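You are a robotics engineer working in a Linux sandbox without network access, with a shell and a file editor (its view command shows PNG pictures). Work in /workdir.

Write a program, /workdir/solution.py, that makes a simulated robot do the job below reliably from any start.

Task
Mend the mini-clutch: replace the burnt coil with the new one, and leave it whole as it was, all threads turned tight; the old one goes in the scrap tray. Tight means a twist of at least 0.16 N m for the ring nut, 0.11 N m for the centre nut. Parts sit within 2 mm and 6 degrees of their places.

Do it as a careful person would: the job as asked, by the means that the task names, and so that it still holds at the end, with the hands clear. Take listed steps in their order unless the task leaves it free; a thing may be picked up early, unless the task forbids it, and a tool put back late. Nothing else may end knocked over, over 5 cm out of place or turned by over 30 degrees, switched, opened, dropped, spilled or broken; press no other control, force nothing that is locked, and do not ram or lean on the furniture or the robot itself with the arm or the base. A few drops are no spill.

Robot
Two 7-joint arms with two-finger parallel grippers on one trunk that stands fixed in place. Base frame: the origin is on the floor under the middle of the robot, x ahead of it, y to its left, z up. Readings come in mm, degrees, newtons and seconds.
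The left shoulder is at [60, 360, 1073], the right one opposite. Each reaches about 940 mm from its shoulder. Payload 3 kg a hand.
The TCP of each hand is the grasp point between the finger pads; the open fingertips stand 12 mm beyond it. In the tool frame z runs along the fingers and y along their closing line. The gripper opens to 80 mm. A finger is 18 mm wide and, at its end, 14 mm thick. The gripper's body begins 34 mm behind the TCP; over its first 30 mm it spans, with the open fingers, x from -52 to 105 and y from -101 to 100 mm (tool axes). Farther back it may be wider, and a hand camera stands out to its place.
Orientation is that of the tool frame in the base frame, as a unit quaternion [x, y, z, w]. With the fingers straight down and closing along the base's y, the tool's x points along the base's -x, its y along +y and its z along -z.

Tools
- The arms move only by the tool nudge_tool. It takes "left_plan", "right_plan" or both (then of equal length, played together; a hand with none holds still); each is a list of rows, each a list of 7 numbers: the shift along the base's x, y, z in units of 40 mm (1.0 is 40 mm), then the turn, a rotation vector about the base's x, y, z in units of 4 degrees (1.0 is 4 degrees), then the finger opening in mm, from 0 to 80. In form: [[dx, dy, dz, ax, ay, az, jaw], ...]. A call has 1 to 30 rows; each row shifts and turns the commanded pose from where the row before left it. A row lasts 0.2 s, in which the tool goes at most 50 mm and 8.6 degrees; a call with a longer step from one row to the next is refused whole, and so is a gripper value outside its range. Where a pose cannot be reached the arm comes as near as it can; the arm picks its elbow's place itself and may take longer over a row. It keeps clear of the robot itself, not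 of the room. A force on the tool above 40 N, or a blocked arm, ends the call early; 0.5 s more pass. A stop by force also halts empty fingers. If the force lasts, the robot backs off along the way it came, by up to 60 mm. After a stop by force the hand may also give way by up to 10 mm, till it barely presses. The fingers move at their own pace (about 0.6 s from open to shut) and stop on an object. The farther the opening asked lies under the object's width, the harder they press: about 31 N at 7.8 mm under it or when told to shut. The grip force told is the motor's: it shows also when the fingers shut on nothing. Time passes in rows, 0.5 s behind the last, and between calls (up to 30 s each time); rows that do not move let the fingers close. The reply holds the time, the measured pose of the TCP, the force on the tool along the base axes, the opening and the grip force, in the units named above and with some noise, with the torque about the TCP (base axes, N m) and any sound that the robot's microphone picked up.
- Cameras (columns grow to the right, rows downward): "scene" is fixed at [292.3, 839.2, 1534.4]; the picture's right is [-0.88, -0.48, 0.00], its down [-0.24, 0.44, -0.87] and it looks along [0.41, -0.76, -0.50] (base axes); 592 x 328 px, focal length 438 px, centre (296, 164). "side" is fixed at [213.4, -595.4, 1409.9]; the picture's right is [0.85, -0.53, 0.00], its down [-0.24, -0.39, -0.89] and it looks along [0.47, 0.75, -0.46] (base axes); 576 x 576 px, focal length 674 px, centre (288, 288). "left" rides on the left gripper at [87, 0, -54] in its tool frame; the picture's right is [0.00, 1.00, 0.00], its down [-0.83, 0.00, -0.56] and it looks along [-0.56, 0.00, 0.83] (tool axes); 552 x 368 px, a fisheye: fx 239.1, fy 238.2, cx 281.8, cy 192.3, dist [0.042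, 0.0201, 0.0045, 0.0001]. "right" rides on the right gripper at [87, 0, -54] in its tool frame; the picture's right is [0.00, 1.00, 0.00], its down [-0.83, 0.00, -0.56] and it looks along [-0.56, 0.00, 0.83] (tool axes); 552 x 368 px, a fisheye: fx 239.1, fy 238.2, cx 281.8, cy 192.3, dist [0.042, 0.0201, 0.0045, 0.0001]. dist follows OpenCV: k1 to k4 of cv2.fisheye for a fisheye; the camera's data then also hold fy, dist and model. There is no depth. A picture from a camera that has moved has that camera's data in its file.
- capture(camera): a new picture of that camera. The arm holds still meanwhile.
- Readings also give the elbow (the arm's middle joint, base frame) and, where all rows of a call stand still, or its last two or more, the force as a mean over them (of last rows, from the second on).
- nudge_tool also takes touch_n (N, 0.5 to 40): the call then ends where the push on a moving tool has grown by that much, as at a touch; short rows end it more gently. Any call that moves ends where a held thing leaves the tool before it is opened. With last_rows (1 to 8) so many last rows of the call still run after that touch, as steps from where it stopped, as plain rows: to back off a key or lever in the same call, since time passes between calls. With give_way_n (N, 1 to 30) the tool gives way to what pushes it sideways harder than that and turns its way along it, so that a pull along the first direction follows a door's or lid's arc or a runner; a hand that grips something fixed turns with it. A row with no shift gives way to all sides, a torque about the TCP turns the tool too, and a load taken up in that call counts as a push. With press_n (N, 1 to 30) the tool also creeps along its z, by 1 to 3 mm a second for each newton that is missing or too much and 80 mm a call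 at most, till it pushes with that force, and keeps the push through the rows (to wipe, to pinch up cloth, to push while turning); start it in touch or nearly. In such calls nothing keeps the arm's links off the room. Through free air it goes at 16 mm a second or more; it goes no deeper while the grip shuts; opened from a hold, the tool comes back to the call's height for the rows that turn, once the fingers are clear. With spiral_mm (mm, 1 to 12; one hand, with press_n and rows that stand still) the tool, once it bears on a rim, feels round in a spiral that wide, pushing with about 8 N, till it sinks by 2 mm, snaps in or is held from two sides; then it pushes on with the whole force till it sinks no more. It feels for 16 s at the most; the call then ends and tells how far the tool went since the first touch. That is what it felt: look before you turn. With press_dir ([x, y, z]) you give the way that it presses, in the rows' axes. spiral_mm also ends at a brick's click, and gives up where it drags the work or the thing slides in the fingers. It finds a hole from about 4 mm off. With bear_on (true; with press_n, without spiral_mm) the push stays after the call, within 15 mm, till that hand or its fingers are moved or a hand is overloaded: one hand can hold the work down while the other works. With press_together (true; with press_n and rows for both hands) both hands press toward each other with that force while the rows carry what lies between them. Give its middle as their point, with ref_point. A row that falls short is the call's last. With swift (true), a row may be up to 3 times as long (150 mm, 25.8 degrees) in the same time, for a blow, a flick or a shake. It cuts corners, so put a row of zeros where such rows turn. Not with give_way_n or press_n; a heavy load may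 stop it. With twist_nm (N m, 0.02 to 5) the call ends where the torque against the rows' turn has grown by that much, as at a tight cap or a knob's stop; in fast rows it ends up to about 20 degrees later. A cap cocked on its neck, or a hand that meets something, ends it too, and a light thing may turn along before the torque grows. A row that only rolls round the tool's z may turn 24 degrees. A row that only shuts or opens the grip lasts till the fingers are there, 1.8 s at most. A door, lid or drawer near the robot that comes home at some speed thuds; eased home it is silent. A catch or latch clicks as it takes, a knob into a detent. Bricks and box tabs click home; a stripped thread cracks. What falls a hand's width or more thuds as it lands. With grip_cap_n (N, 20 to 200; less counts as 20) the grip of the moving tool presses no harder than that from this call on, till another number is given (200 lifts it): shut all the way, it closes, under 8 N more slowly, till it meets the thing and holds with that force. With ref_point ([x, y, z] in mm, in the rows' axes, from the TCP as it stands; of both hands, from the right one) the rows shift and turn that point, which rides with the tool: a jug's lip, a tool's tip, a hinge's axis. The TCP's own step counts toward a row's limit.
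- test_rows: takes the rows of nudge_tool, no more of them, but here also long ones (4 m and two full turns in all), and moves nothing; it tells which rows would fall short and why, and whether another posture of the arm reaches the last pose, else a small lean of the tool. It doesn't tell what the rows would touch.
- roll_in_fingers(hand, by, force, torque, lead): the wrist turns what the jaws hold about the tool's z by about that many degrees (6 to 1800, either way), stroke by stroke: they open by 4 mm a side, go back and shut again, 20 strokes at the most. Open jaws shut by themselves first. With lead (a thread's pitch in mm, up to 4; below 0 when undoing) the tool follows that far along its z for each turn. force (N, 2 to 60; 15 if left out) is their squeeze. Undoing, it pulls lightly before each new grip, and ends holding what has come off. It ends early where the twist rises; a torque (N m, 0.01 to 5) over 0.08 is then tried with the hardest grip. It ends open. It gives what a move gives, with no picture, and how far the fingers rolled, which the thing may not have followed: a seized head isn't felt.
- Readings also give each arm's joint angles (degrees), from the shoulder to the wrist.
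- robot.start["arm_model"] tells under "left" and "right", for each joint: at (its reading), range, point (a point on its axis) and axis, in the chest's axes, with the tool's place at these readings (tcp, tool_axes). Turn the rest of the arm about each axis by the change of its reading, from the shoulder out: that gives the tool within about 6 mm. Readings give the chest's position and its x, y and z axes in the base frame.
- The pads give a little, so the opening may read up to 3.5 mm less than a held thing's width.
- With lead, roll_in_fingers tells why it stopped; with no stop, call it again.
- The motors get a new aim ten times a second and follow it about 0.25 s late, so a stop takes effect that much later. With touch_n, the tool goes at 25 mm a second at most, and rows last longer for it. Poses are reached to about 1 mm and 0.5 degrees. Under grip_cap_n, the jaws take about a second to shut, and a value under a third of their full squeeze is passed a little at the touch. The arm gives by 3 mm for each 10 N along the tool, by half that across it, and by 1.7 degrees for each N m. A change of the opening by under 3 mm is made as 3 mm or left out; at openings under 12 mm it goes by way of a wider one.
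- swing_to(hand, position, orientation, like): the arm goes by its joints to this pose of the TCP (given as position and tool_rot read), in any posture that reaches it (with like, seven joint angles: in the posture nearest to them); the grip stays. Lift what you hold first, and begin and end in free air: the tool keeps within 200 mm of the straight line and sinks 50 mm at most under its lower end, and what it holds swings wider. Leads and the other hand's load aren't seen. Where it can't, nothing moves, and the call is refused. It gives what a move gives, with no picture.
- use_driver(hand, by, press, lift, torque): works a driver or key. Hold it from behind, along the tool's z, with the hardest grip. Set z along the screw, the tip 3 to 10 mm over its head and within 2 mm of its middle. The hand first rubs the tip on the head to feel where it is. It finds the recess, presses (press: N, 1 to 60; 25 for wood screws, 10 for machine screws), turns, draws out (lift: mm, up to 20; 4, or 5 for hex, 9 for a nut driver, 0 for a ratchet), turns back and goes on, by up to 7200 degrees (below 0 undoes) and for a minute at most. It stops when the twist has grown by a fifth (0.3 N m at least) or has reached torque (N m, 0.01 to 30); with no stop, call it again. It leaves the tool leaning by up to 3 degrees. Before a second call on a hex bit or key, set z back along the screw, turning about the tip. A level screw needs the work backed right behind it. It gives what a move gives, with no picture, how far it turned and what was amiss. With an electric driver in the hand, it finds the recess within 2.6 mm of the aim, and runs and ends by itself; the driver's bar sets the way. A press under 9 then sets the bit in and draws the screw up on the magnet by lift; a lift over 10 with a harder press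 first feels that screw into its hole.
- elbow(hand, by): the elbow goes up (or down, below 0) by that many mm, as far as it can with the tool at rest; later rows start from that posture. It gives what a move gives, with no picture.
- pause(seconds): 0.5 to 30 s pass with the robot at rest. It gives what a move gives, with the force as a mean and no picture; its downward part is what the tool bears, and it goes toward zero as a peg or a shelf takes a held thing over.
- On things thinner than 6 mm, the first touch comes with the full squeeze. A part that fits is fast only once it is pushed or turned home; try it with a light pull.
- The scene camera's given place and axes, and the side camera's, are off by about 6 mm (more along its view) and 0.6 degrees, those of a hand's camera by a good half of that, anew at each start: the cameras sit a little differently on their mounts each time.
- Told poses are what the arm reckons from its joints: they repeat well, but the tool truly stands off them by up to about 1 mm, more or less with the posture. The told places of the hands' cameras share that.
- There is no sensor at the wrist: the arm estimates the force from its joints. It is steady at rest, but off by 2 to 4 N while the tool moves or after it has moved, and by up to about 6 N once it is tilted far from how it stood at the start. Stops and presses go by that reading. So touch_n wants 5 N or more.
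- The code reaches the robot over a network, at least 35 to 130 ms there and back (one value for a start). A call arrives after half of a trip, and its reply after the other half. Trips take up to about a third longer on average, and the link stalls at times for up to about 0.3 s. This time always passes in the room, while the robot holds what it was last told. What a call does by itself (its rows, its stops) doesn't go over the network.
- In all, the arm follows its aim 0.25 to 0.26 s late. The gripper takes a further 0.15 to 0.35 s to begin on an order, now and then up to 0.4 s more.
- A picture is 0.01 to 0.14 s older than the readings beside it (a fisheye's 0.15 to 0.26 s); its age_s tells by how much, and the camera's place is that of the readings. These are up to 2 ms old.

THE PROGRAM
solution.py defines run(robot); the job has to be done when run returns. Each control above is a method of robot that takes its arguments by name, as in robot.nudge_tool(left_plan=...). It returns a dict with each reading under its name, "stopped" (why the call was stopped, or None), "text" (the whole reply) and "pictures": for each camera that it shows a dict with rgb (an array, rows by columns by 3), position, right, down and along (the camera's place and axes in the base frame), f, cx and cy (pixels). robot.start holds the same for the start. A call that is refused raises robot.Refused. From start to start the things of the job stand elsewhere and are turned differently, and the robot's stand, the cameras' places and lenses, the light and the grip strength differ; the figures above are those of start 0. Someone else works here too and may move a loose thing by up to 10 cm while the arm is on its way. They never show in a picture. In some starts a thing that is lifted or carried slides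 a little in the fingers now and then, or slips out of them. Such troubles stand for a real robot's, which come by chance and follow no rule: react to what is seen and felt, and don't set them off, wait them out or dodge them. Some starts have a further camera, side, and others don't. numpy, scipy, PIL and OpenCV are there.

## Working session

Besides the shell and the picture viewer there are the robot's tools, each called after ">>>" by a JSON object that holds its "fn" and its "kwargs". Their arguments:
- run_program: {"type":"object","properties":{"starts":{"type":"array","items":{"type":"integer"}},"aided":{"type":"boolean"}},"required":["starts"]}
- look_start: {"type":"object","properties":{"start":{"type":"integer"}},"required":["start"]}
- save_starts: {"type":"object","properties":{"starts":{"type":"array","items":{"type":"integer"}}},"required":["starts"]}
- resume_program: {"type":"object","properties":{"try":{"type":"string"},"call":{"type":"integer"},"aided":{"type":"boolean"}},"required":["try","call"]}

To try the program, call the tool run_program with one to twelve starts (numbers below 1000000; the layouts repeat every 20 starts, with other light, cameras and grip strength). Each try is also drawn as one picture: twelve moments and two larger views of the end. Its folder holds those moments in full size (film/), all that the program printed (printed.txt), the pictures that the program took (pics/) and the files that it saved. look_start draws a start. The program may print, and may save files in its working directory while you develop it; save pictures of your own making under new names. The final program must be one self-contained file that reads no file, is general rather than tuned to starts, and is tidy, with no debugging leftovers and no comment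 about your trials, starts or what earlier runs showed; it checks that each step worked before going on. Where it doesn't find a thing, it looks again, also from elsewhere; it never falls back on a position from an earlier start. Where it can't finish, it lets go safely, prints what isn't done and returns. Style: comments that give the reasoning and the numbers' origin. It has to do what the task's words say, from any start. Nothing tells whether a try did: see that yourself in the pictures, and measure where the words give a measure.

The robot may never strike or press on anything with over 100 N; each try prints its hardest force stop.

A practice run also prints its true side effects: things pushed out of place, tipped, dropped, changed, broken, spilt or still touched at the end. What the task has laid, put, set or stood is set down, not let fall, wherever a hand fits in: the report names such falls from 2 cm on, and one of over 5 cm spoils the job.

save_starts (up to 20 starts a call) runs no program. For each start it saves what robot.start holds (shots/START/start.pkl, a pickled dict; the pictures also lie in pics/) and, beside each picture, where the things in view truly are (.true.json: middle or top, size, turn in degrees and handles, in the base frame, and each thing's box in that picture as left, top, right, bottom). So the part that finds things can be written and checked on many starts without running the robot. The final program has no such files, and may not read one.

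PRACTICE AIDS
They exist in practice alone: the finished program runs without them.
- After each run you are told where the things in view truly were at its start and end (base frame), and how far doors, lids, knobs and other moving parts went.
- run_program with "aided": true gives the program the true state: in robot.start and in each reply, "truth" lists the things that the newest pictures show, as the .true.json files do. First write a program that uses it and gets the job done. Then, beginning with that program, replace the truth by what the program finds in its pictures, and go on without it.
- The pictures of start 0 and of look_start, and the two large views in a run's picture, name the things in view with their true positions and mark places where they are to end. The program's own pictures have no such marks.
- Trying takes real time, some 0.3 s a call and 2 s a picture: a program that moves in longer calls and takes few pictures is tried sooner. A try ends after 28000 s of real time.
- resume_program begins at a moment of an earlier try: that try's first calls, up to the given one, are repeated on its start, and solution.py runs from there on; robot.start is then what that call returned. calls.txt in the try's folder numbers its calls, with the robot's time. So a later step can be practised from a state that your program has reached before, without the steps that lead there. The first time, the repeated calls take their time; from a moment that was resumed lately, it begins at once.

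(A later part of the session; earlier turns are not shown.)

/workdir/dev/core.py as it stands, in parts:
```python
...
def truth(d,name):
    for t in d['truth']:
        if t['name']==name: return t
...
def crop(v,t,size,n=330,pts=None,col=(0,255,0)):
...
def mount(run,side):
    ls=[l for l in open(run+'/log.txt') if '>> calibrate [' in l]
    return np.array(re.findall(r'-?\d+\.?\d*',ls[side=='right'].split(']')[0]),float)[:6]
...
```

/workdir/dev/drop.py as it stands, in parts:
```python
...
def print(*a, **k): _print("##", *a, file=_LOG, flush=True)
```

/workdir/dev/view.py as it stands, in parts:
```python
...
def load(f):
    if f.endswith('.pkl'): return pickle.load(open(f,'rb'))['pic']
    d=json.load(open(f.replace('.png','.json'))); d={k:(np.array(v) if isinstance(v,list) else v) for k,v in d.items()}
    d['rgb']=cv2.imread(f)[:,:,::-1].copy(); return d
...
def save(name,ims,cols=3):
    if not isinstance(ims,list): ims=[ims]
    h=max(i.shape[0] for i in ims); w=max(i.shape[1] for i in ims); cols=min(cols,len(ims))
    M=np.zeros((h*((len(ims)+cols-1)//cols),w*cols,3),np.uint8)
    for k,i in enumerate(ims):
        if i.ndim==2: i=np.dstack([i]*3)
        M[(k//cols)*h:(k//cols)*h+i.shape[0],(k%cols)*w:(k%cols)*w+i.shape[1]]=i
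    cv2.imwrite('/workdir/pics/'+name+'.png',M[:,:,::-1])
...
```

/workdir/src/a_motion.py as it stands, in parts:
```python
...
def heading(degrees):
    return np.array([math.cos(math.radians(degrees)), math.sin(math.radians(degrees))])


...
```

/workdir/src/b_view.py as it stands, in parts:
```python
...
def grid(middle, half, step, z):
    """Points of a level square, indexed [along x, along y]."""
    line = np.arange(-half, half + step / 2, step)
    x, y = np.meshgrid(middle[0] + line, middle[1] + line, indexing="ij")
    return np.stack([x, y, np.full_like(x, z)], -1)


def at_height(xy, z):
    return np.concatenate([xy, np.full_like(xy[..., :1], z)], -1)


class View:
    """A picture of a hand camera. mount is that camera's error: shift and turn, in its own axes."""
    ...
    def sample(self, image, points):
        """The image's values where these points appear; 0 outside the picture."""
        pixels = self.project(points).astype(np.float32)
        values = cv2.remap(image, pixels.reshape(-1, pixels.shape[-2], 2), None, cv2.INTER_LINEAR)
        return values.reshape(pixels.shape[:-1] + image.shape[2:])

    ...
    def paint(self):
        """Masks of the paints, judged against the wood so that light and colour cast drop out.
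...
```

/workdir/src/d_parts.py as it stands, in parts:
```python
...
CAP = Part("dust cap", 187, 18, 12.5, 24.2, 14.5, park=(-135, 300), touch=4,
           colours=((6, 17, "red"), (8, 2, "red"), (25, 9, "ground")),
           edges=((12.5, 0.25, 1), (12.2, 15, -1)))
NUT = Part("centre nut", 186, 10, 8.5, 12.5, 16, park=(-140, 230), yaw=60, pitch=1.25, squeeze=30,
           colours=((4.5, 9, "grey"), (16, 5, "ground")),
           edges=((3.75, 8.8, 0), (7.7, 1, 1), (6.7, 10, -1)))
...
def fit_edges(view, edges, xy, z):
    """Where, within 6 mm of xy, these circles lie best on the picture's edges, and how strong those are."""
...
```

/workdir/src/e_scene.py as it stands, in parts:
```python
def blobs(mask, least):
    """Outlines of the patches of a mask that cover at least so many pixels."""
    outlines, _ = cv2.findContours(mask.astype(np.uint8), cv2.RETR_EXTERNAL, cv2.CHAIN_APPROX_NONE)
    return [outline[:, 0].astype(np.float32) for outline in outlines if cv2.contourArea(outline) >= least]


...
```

```bash
cd /workdir && ls runs/040_start0 | grep c[0-9] | sed -n 18,50p; grep 'TIP' runs/040_start0/log.txt | cut -c1-150; ls dev; cat dev/view.py
```

```text
c050_find_peg-look_around_.pkl
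c064_take_off_dustcap.pkl
c083_take_off-_carry2-_park2-park-look_closely_dustcap.pkl
c085_take_off-_carry2-_park2-_tipx-shot_dustcap.pkl
c087_take_off-_carry2-_park2-_tipx-shot_dustcap.pkl
c089_take_off-_carry2-_park2-_tipx-shot_dustcap.pkl
c091_take_off-_carry2-_park2-_tipx-shot_dustcap.pkl
c093_take_off-_carry2-_park2-_tipx-shot_dustcap.pkl
c104_take_off-_carry2-_park2-_tipx-shot_dustcap.pkl
c106_take_off-_carry2-_park2-_tipx-shot_dustcap.pkl
c108_take_off-_carry2-_park2-_tipx-shot_dustcap.pkl
c110_take_off-_carry2-_park2-_tipx-shot_dustcap.pkl
c112_take_off-_carry2-_park2-_tipx-shot_dustcap.pkl
c126_take_off-_carry2-_park2-_tipx-shot_dustcap.pkl
c128_take_off-_carry2-_park2-_tipx-shot_dustcap.pkl
c130_take_off-_carry2-_park2-_tipx-shot_dustcap.pkl
c132_take_off-_carry2-_park2-_tipx-shot_dustcap.pkl
c134_take_off-_carry2-_park2-_tipx-shot_dustcap.pkl
c145_take_off-_carry2-_park2-_tipx-shot_dustcap.pkl
c147_take_off-_carry2-_park2-_tipx-shot_dustcap.pkl
c149_take_off-_carry2-_park2-_tipx-shot_dustcap.pkl
c151_take_off-_carry2-_park2-_tipx-shot_dustcap.pkl
c153_take_off-_carry2-_park2-_tipx-shot_dustcap.pkl
c155_take_off_centrenut.pkl
c197_take_off-_carry2-_park2-park-look_closely_centrenut.pkl
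c199_take_off-_carry2-_park2-_tipx-shot_centrenut.pkl
c201_take_off-_carry2-_park2-_tipx-shot_centrenut.pkl
c203_take_off-_carry2-_park2-_tipx-shot_centrenut.pkl
c205_take_off-_carry2-_park2-_tipx-shot_centrenut.pkl
c207_take_off-_carry2-_park2-_tipx-shot_centrenut.pkl
c218_take_off-_carry2-_park2-_tipx-shot_centrenut.pkl
c220_take_off-_carry2-_park2-_tipx-shot_centrenut.pkl
c222_take_off-_carry2-_park2-_tipx-shot_centrenut.pkl
   >> TIP dust cap 0 [601.48 450.42] ([600.0, 450.0, 849.0], 0, -90.0, [25.0, 25.0, 18.0])
   >> TIP bore False w 24.1 24.1 z 19.499999999999886
   >> TIP dust cap 1 [619.16 447.39] ([618.0, 447.0, 849.0], 180, -91.0, [25.0, 25.0, 18.0])
   >> TIP bore False w 24.4 24.4 z 16.499999999999886
   >> TIP dust cap 2 [617.79 448.24] ([614.0, 448.0, 853.0], 90, -90.0, [25.0, 25.0, 18.0])
   >> TIP bore False w 24.1 24.1 z 16.499999999999886
   >> TIP dust cap 3 [608.6  447.37] ([608.0, 447.0, 849.0], 0, -95.0, [25.0, 25.0, 18.0])
   >> TIP centre nut 0 [618.21 371.07] ([620.0, 371.0, 845.0], 0, 120.0, [17.0, 17.0, 10.0])
   >> TIP bore False w 12.2 12.2 z 17.59999999999991
   >> TIP centre nut 1 [611.02 367.78] ([609.0, 367.0, 847.0], 104, 74.0, [17.0, 17.0, 10.0])
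   >> TIP bore False w 15.7 15.7 z 14.199999999999932
   >> TIP centre nut 2 [598.11 368.68] ([598.0, 368.0, 845.0], 180, 27.0, [17.0, 17.0, 10.0])
   >> TIP bore False w 15.7 15.4 z 15.699999999999932
   >> TIP centre nut 3 [582.4  368.84] ([583.0, 368.0, 847.0], 104, 68.0, [17.0, 17.0, 10.0])
base.py
core.py
drop.py
e1.py
e10.py
e11.py
e12.py
e13.py
e14.py
e15.py
e16.py
e17.py
e18.py
e2.py
e3.py
e4.py
e5.py
e6.py
e7.py
e8.py
e9.py
ev.sh
resume_tpl.py
tight.py
tipx.py
view.py
x1.py
import sys,json,cv2,numpy as np,pickle
def load(f):
    if f.endswith('.pkl'): return pickle.load(open(f,'rb'))['pic']
    d=json.load(open(f.replace('.png','.json'))); d={k:(np.array(v) if isinstance(v,list) else v) for k,v in d.items()}
    d['rgb']=cv2.imread(f)[:,:,::-1].copy(); return d
def project(c,P):
    d=np.asarray(P,float)-c['position']
    x,y,z=d@c['right'],d@c['down'],d@c['along']
    if 'dist' in c:
        r=np.hypot(x,y)+1e-9; t=np.arctan2(r,z); k=c['dist']
        td=t*(1+k[0]*t**2+k[1]*t**4+k[2]*t**6+k[3]*t**8)
        return np.stack([c['cx']+c['f']*td*x/r,c['cy']+c['fy']*td*y/r],-1)
    return np.stack([c['cx']+c['f']*x/z,c['cy']+c['f']*y/z],-1)
def ray(c,uv):
    uv=np.asarray(uv,float)
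    x=(uv[...,0]-c['cx'])/c['f']; y=(uv[...,1]-c['cy'])/c.get('fy',c['f'])
    if 'dist' in c:
        td=np.hypot(x,y)+1e-9; t=td.copy(); k=c['dist']
        for _ in range(12): t=td/(1+k[0]*t**2+k[1]*t**4+k[2]*t**6+k[3]*t**8)
        x,y,z=np.sin(t)*x/td,np.sin(t)*y/td,np.cos(t)
    else: z=np.ones_like(x)
    d=x[...,None]*c['right']+y[...,None]*c['down']+z[...,None]*c['along']
    return d/np.linalg.norm(d,axis=-1,keepdims=True)
def plane(c,o,u,v,w,h,res):
    a=(np.arange(int(w/res))+.5)*res-w/2; b=(np.arange(int(h/res))+.5)*res-h/2
    P=np.array(o)+a[None,:,None]*np.array(u)+b[:,None,None]*np.array(v)
    m=project(c,P).astype(np.float32)
    return cv2.remap(c['rgb'],m[...,0],m[...,1],cv2.INTER_CUBIC)
def look(c,target,size=120,n=700):
    """perspective crop looking at target, upright"""
    t=np.array(target,float); d=t-c['position']; d/=np.linalg.norm(d)
    u=np.cross(d,[0,0,1.]); 
    if np.linalg.norm(u)<.1: u=np.array([0,-1.,0])
    u/=np.linalg.norm(u); v=np.cross(d,u)
    return plane(c,t,u,v,size,size,size/n)
def save(name,ims,cols=3):
    if not isinstance(ims,list): ims=[ims]
    h=max(i.shape[0] for i in ims); w=max(i.shape[1] for i in ims); cols=min(cols,len(ims))
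    M=np.zeros((h*((len(ims)+cols-1)//cols),w*cols,3),np.uint8)
    for k,i in enumerate(ims):
        if i.ndim==2: i=np.dstack([i]*3)
        M[(k//cols)*h:(k//cols)*h+i.shape[0],(k%cols)*w:(k%cols)*w+i.shape[1]]=i
    cv2.imwrite('/workdir/pics/'+name+'.png',M[:,:,::-1])
def look_ov(c,target,size,n,circles=(),pts=()):
    t=np.array(target,float); d=t-c['position']; D=np.linalg.norm(d); d/=D
    u=np.cross(d,[0,0,1.]); u/=np.linalg.norm(u); v=np.cross(d,u)
    im=plane(c,t,u,v,size,size,size/n).copy()
    def pr(P):
        q=np.asarray(P,float)-c['position']; k=D/(q@d)
        return np.stack([(q@u)*k,(q@v)*k],-1)*n/size+n/2-.5
    a=np.linspace(0,2*np.pi,48,endpoint=False)
    for (x,y,z,r) in circles:
        for p in pr(np.stack([x+r*np.cos(a),y+r*np.sin(a),z+0*a],-1)): cv2.circle(im,(int(round(p[0])),int(round(p[1]))),1,(0,255,0),-1)
    for P in pts:
        p=pr(P); cv2.drawMarker(im,(int(round(p[0])),int(round(p[1]))),(255,0,255),0,8)
    return im
```

```bash
cd /workdir && cat > dev/pose.py <<'EOF'
exec(open('/workdir/dev/core.py').read())
UP={CAP:((9,18,0),(12.5,18,0)),NUT:((3.75,10,0),(8.25,10,0))}
ims=[]
rows=[]
for run in sorted(glob.glob('runs/039_*')+glob.glob('runs/040_*')):
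    for part in (CAP,NUT):
        fs=sorted(glob.glob(f"{run}/c*shot_{part.name.replace(' ','')}.pkl"))
        for f in fs:
            d=pickle.load(open(f,'rb')); v=View(d['pic'],mount(run,'left')); t=truth(d,part.name)
            if t is None: continue
            c=np.array(t['centre'])
            if np.linalg.norm(v.eye[:2]-c[:2])>15 or v.eye[2]>1000: continue
            xy=c[:2]+[2,-2]
            cells=grid(xy,25,0.5,840+0.8*part.height)
            m=v.sample(v.paint[part.colours[0][2]],cells)>0.5
            bl=blobs(m,100)
            if not bl: rows.append((part.name,t['tilt'],'none',run[5:])); continue
            b=min(bl,key=lambda b:np.linalg.norm(b.mean(0)-50))
            mid,sides,ang=cv2.minAreaRect(b[:,::-1].copy()/2)
            mid=xy-25+np.array(mid)
            up=fit_edges(v,UP[part],mid,840)[1]; no=fit_edges(v,part.edges,mid,840)[1]
            rows.append((part.name,t['tilt'],np.round(sides,1).tolist(),round(ang),t['yaw'],(mid-c[:2]).round(1).tolist(),round(float(up),2),round(float(no),2),round(float(up-no),2),run[5:]))
            ims.append((part.name,t['tilt'],crop(v,[*c[:2],848],44,110)))
for r in sorted(rows,key=lambda r:r[:2]): print(*r)
ims.sort(key=lambda r:r[:2])
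save('pose',[i[2] for i in ims[::2]],10)
EOF
python3 dev/pose.py | awk '{k=$1$2$3; if (n[k]++<14) print}'
```

```text
centre nut 0 [15.6, 14.9] 8 137.0 [-0.7, 0.2] 0.59 0.61 -0.02 039_start60
centre nut 0 [15.5, 15.9] 56 120.0 [-0.9, 0.1] 0.69 0.68 0.01 040_start0
centre nut 0 [15.7, 15.7] 63 120.0 [-0.1, 0.3] 0.73 0.79 -0.06 040_start0
centre nut 0 [16.1, 16.3] 63 120.0 [1.7, -0.9] 0.74 0.71 0.03 040_start12
centre nut 0 [15.5, 14.5] 0 120.0 [1.2, -0.8] 0.68 0.59 0.09 040_start12
centre nut 0 [15.0, 15.0] 90 120.0 [0.0, -2.0] 0.6 0.61 -0.01 040_start17
centre nut 0 [14.5, 15.1] 37 120.0 [0.7, -0.5] 0.65 0.63 0.02 040_start17
centre nut 0 [16.0, 15.5] 90 120.0 [-1.8, 0.0] 0.66 0.66 -0.0 040_start18
centre nut 0 [15.7, 15.3] 18 120.0 [-1.7, 0.3] 0.74 0.7 0.04 040_start18
centre nut 0 [15.5, 15.5] 90 120.0 [-1.2, -0.2] 0.69 0.73 -0.04 040_start3
centre nut 0 [14.5, 14.5] 90 120.0 [-0.2, 0.2] 0.69 0.63 0.06 040_start3
centre nut 104 [11.9, 8.7] 8 74.0 [-0.7, 0.7] 0.42 0.44 -0.03 040_start0
centre nut 104 [12.3, 9.6] 6 74.0 [0.1, 0.6] 0.53 0.51 0.02 040_start0
centre nut 104 [12.3, 8.5] 4 68.0 [-1.3, 1.0] 0.41 0.4 0.01 040_start0
centre nut 104 [12.4, 10.0] 6 68.0 [-1.1, 0.2] 0.38 0.38 0.0 040_start0
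centre nut 104 [12.5, 9.1] 4 74.0 [1.2, 0.2] 0.5 0.49 0.01 040_start12
centre nut 104 [12.6, 8.8] 11 74.0 [0.8, 0.4] 0.52 0.5 0.02 040_start12
centre nut 104 [13.0, 8.5] 0 68.0 [0.0, -0.2] 0.41 0.39 0.03 040_start12
centre nut 104 [10.0, 10.0] 90 68.0 [-1.5, 0.0] 0.41 0.41 -0.0 040_start12
centre nut 104 [8.5, 12.0] 90 72.0 [1.0, -1.2] 0.41 0.4 0.01 040_start17
centre nut 104 [11.6, 8.2] 5 72.0 [1.3, -1.1] 0.43 0.41 0.02 040_start17
centre nut 104 [8.0, 11.0] 90 69.0 [-1.5, -0.5] 0.37 0.37 0.0 040_start17
centre nut 104 [9.0, 9.5] 90 69.0 [-2.2, 1.5] 0.38 0.39 -0.01 040_start17
centre nut 104 [11.9, 9.0] 10 74.0 [0.1, 0.1] 0.49 0.49 0.0 040_start18
centre nut 104 [12.4, 9.6] 11 74.0 [-0.1, -0.1] 0.51 0.5 0.01 040_start18
centre nut 180 [17.3, 17.6] 81 27.0 [-0.8, 1.0] 1.0 0.69 0.32 040_start0
centre nut 180 [16.8, 17.4] 27 27.0 [-0.6, 0.5] 0.99 0.7 0.29 040_start0
centre nut 180 [17.5, 17.5] 90 31.0 [0.8, -0.2] 1.05 0.71 0.34 040_start12
centre nut 180 [16.0, 16.0] 90 31.0 [0.5, 0.5] 0.67 0.49 0.19 040_start12
centre nut 180 [16.9, 17.1] 56 31.0 [0.8, -1.7] 0.78 0.59 0.19 040_start17
centre nut 180 [15.6, 16.6] 45 31.0 [0.9, -0.4] 0.66 0.53 0.14 040_start17
centre nut 180 [17.0, 17.0] 90 26.0 [-1.5, 0.0] 0.9 0.6 0.3 040_start18
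centre nut 180 [17.0, 16.5] 90 26.0 [-0.8, 0.0] 0.88 0.65 0.22 040_start18
dust cap 0 [23.7, 24.0] 45 -90.0 [-0.4, 0.1] 0.55 0.62 -0.07 040_start0
dust cap 0 [23.3, 24.4] 45 -90.0 [0.6, 0.9] 0.48 0.59 -0.11 040_start0
dust cap 0 [24.0, 24.0] 0 -95.0 [-1.0, 0.5] 0.55 0.64 -0.09 040_start0
dust cap 0 [23.3, 23.8] 41 -95.0 [0.1, 1.0] 0.47 0.57 -0.1 040_start0
dust cap 0 [23.9, 24.0] 81 -117.0 [0.2, 0.4] 0.56 0.66 -0.1 040_start12
dust cap 0 [24.0, 24.0] 45 -117.0 [0.2, -0.2] 0.54 0.53 0.01 040_start12
dust cap 0 [23.4, 24.1] 56 -90.0 [0.3, -1.6] 0.52 0.62 -0.11 040_start17
dust cap 0 [22.3, 23.5] 30 -90.0 [0.2, -0.8] 0.47 0.58 -0.11 040_start17
dust cap 0 [23.0, 23.7] 45 -91.0 [0.2, -1.0] 0.53 0.61 -0.08 040_start17
dust cap 0 [22.3, 23.4] 39 -91.0 [0.3, -0.4] 0.48 0.58 -0.11 040_start17
dust cap 0 [24.0, 23.5] 90 -90.0 [-1.8, -1.0] 0.55 0.67 -0.12 040_start18
dust cap 0 [23.3, 23.7] 45 -90.0 [-0.9, -0.1] 0.48 0.54 -0.06 040_start18
dust cap 0 [24.0, 23.5] 90 -68.0 [-1.8, -0.5] 0.56 0.67 -0.11 040_start18
dust cap 0 [23.0, 24.0] 45 -68.0 [-0.9, -0.4] 0.47 0.55 -0.08 040_start18
dust cap 90 [24.5, 19.5] 90 -90.0 [-0.8, 0.2] 0.38 0.42 -0.04 040_start0
dust cap 90 [23.5, 19.5] 90 -90.0 [-0.2, 0.8] 0.35 0.4 -0.05 040_start0
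dust cap 90 [24.0, 19.5] 90 -91.0 [0.2, -0.5] 0.39 0.42 -0.03 040_start12
dust cap 90 [24.0, 19.5] 90 -91.0 [0.2, 0.0] 0.37 0.41 -0.04 040_start12
dust cap 90 [19.5, 23.5] 0 -90.0 [-0.2, -1.2] 0.36 0.4 -0.04 040_start17
dust cap 90 [22.5, 19.5] 90 -90.0 [-0.2, 0.2] 0.35 0.4 -0.05 040_start17
dust cap 90 [24.1, 19.4] 88 -92.0 [-1.4, -0.7] 0.38 0.43 -0.05 040_start18
dust cap 90 [23.3, 19.5] 86 -92.0 [-0.6, 0.1] 0.34 0.38 -0.04 040_start18
dust cap 90 [23.5, 19.5] 90 -89.0 [-0.8, -0.2] 0.39 0.45 -0.06 040_start3
dust cap 90 [23.0, 19.5] 90 -89.0 [-0.2, 0.0] 0.37 0.4 -0.03 040_start3
dust cap 180 [25.0, 25.0] 56 -91.0 [-1.0, 0.2] 0.6 0.49 0.11 040_start0
dust cap 180 [25.5, 25.5] 90 -91.0 [0.8, 0.2] 0.6 0.47 0.12 040_start0
dust cap 180 [24.7, 24.4] 45 -121.0 [-2.1, -0.4] 0.6 0.5 0.1 040_start18
dust cap 180 [25.0, 25.0] 90 -121.0 [-1.0, -1.0] 0.6 0.48 0.12 040_start18
dust cap 180 [24.5, 24.5] 90 -91.0 [-1.8, -0.2] 0.62 0.51 0.11 040_start3
dust cap 180 [25.0, 25.0] 90 -91.0 [-0.5, 0.0] 0.63 0.49 0.13 040_start3
```

View /workdir/pics/pose.png

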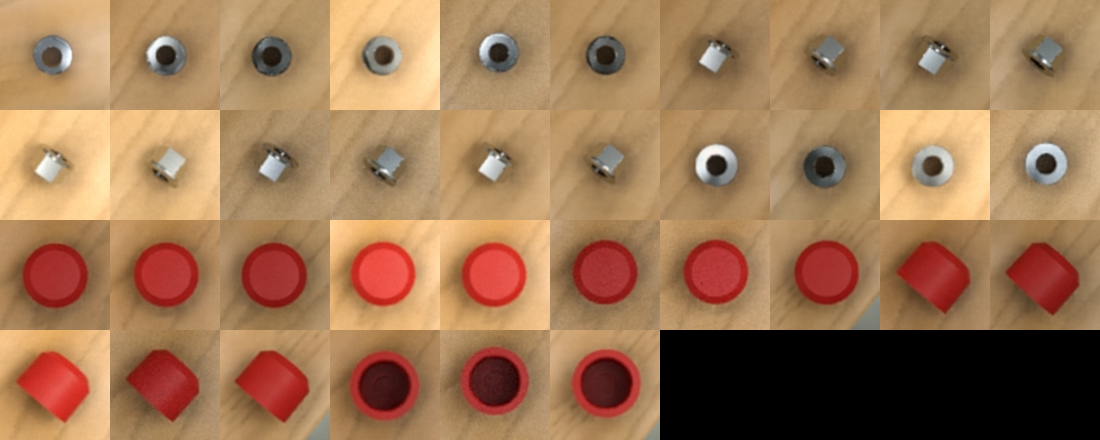

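```bash
cd /workdir && cat > dev/pose2.py <<'EOF'
exec(open('/workdir/dev/core.py').read())
import collections
rows=collections.defaultdict(list)
for run in sorted(glob.glob('runs/039_*')+glob.glob('runs/040_*')):
    for part in (CAP,NUT):
        fs=sorted(glob.glob(f"{run}/c*shot_{part.name.replace(' ','')}.pkl"))
        for f in fs:
            d=pickle.load(open(f,'rb')); v=View(d['pic'],mount(run,'left')); t=truth(d,part.name)
            if t is None: continue
            c=np.array(t['centre'])
            if np.linalg.norm(v.eye[:2]-c[:2])>15 or v.eye[2]>1000: continue
            xy=c[:2]+[2,-2]
            cells=grid(xy,25,0.5,840+0.8*part.height)
            m=v.sample(v.paint["thing"],cells)>0.5
            bl=blobs(m,100)
            b=min(bl,key=lambda b:np.linalg.norm(b.mean(0)-50))
            mid,sides,ang=cv2.minAreaRect(b[:,::-1].copy()/2)
            mid=xy-25+np.array(mid)
            axis=(ang+(90 if sides[1]<sides[0] else 0)+90)%180-90
            ring=lambda r: v.sample(v.rgb,at_height(np.array([[mid+r*heading(a) for a in range(0,360,15)]]),840+part.height))[...,0].mean()
            rows[part.name,t['tilt']].append((round(min(sides),1),round(max(sides),1),round(axis) if 60<t['tilt']<120 else '',round(float(ring(5)/ring(10.7)),2) if part is CAP else ''))
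for k,r in sorted(rows.items()): print(k,' | '.join(' '.join(map(str,x)).strip() for x in r))
EOF
python3 dev/pose2.py
```

```text
('centre nut', 0) 14.9 15.6 | 15.5 15.9 | 15.7 15.7 | 16.1 16.3 | 14.5 15.5 | 15.0 15.0 | 14.5 15.1 | 15.5 16.0 | 15.3 15.7 | 15.5 15.5 | 14.5 14.5
('centre nut', 104) 9.5 12.1 -79 | 9.6 12.3 -84 | 8.5 12.3 -86 | 10.0 12.5 -84 | 9.1 12.5 -86 | 8.8 12.6 -79 | 8.5 13.0 -90 | 10.0 12.0 -90 | 8.5 12.0 -90 | 8.2 11.6 -85 | 8.0 11.0 -90 | 9.0 9.5 -90 | 10.5 12.2 -86 | 9.7 12.4 -79 | 8.7 12.1 -86 | 9.0 12.0 -90 | 8.5 12.0 -90 | 9.5 12.0 -90 | 8.5 11.5 -90 | 9.5 12.5 -90
('centre nut', 180) 17.3 17.6 | 16.8 17.4 | 17.5 17.5 | 16.0 16.0 | 16.9 17.1 | 15.6 16.6 | 17.0 17.0 | 16.5 17.0
('dust cap', 0) 25.0 25.0  1.2 | 24.1 24.8  1.19 | 25.0 25.0  1.2 | 24.1 24.4  1.19 | 24.9 25.0  1.21 | 25.0 25.0  1.19 | 24.7 24.7  1.07 | 22.3 24.3  1.19 | 23.9 25.1  1.14 | 23.4 23.9  1.17 | 24.5 25.0  1.21 | 23.9 24.5  1.2 | 24.7 24.7  1.22 | 24.0 24.5  1.18 | 24.5 25.0  1.22 | 23.7 24.8  1.17
('dust cap', 90) 20.5 25.0 0 1.2 | 21.5 24.0 0 1.22 | 20.5 25.0 0 1.2 | 20.5 25.0 0 1.21 | 20.5 25.0 0 1.14 | 21.5 23.0 0 1.19 | 20.5 25.0 0 1.18 | 20.0 24.0 0 1.18 | 20.5 24.5 0 1.19 | 20.5 23.5 0 1.18
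('dust cap', 180) 26.3 26.6  0.49 | 26.5 27.0  0.38 | 26.0 26.0  0.54 | 26.2 26.6  0.42 | 26.2 26.2  0.53 | 26.0 26.5  0.4
```

```bash
cd /workdir && cat > /tmp/b.py <<'EOF'
exec(open('/workdir/dev/core.py').read())
ims=[]
for run in sorted(glob.glob('runs/038_*'))[:4]:
    f=glob.glob(run+'/c*scrap-find_tray*.pkl')
    if not f: continue
    d=pickle.load(open(f[0],'rb')); v=View(d['pic'],mount(run,'right')); t=truth(d,'burnt coil')
    ims.append(crop(v,t['centre'],190,260))
    print(t)
st=pickle.load(open('runs/038_start57/state_058_wrapped_dustcap.pk','rb'))
for s in ('state_058_wrapped_dustcap','state_279_fit_newcoil'):
    st=pickle.load(open(f'runs/038_start57/{s}.pk','rb'))
    b=st['bench']; m=(b['bare']*200+b['tray']*90).astype(np.uint8)[::-1,::-1]
    ims.append(cv2.resize(m,(520,520),interpolation=cv2.INTER_NEAREST))
top=np.hstack([np.vstack(ims[:2]),np.vstack(ims[2:4])])
save('b',[top]+ims[4:],3)
EOF
python3 /tmp/b.py
```

```text
{'name': 'burnt coil', 'centre': [618.0, -131.0, 856.0], 'size': [73.0, 103.0, 24.0], 'yaw': -100.0, 'tilt': 0, 'foot_top_z': [844.0, 868.0]}
{'name': 'burnt coil', 'centre': [617.0, -180.0, 856.0], 'size': [73.0, 103.0, 24.0], 'yaw': -100.0, 'tilt': 0, 'foot_top_z': [844.0, 868.0]}
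{'name': 'burnt coil', 'centre': [618.0, -131.0, 856.0], 'size': [73.0, 103.0, 24.0], 'yaw': -100.0, 'tilt': 0, 'foot_top_z': [844.0, 868.0]}
{'name': 'burnt coil', 'centre': [619.0, -130.0, 856.0], 'size': [73.0, 103.0, 24.0], 'yaw': -100.0, 'tilt': 0, 'foot_top_z': [844.0, 868.0]}
```

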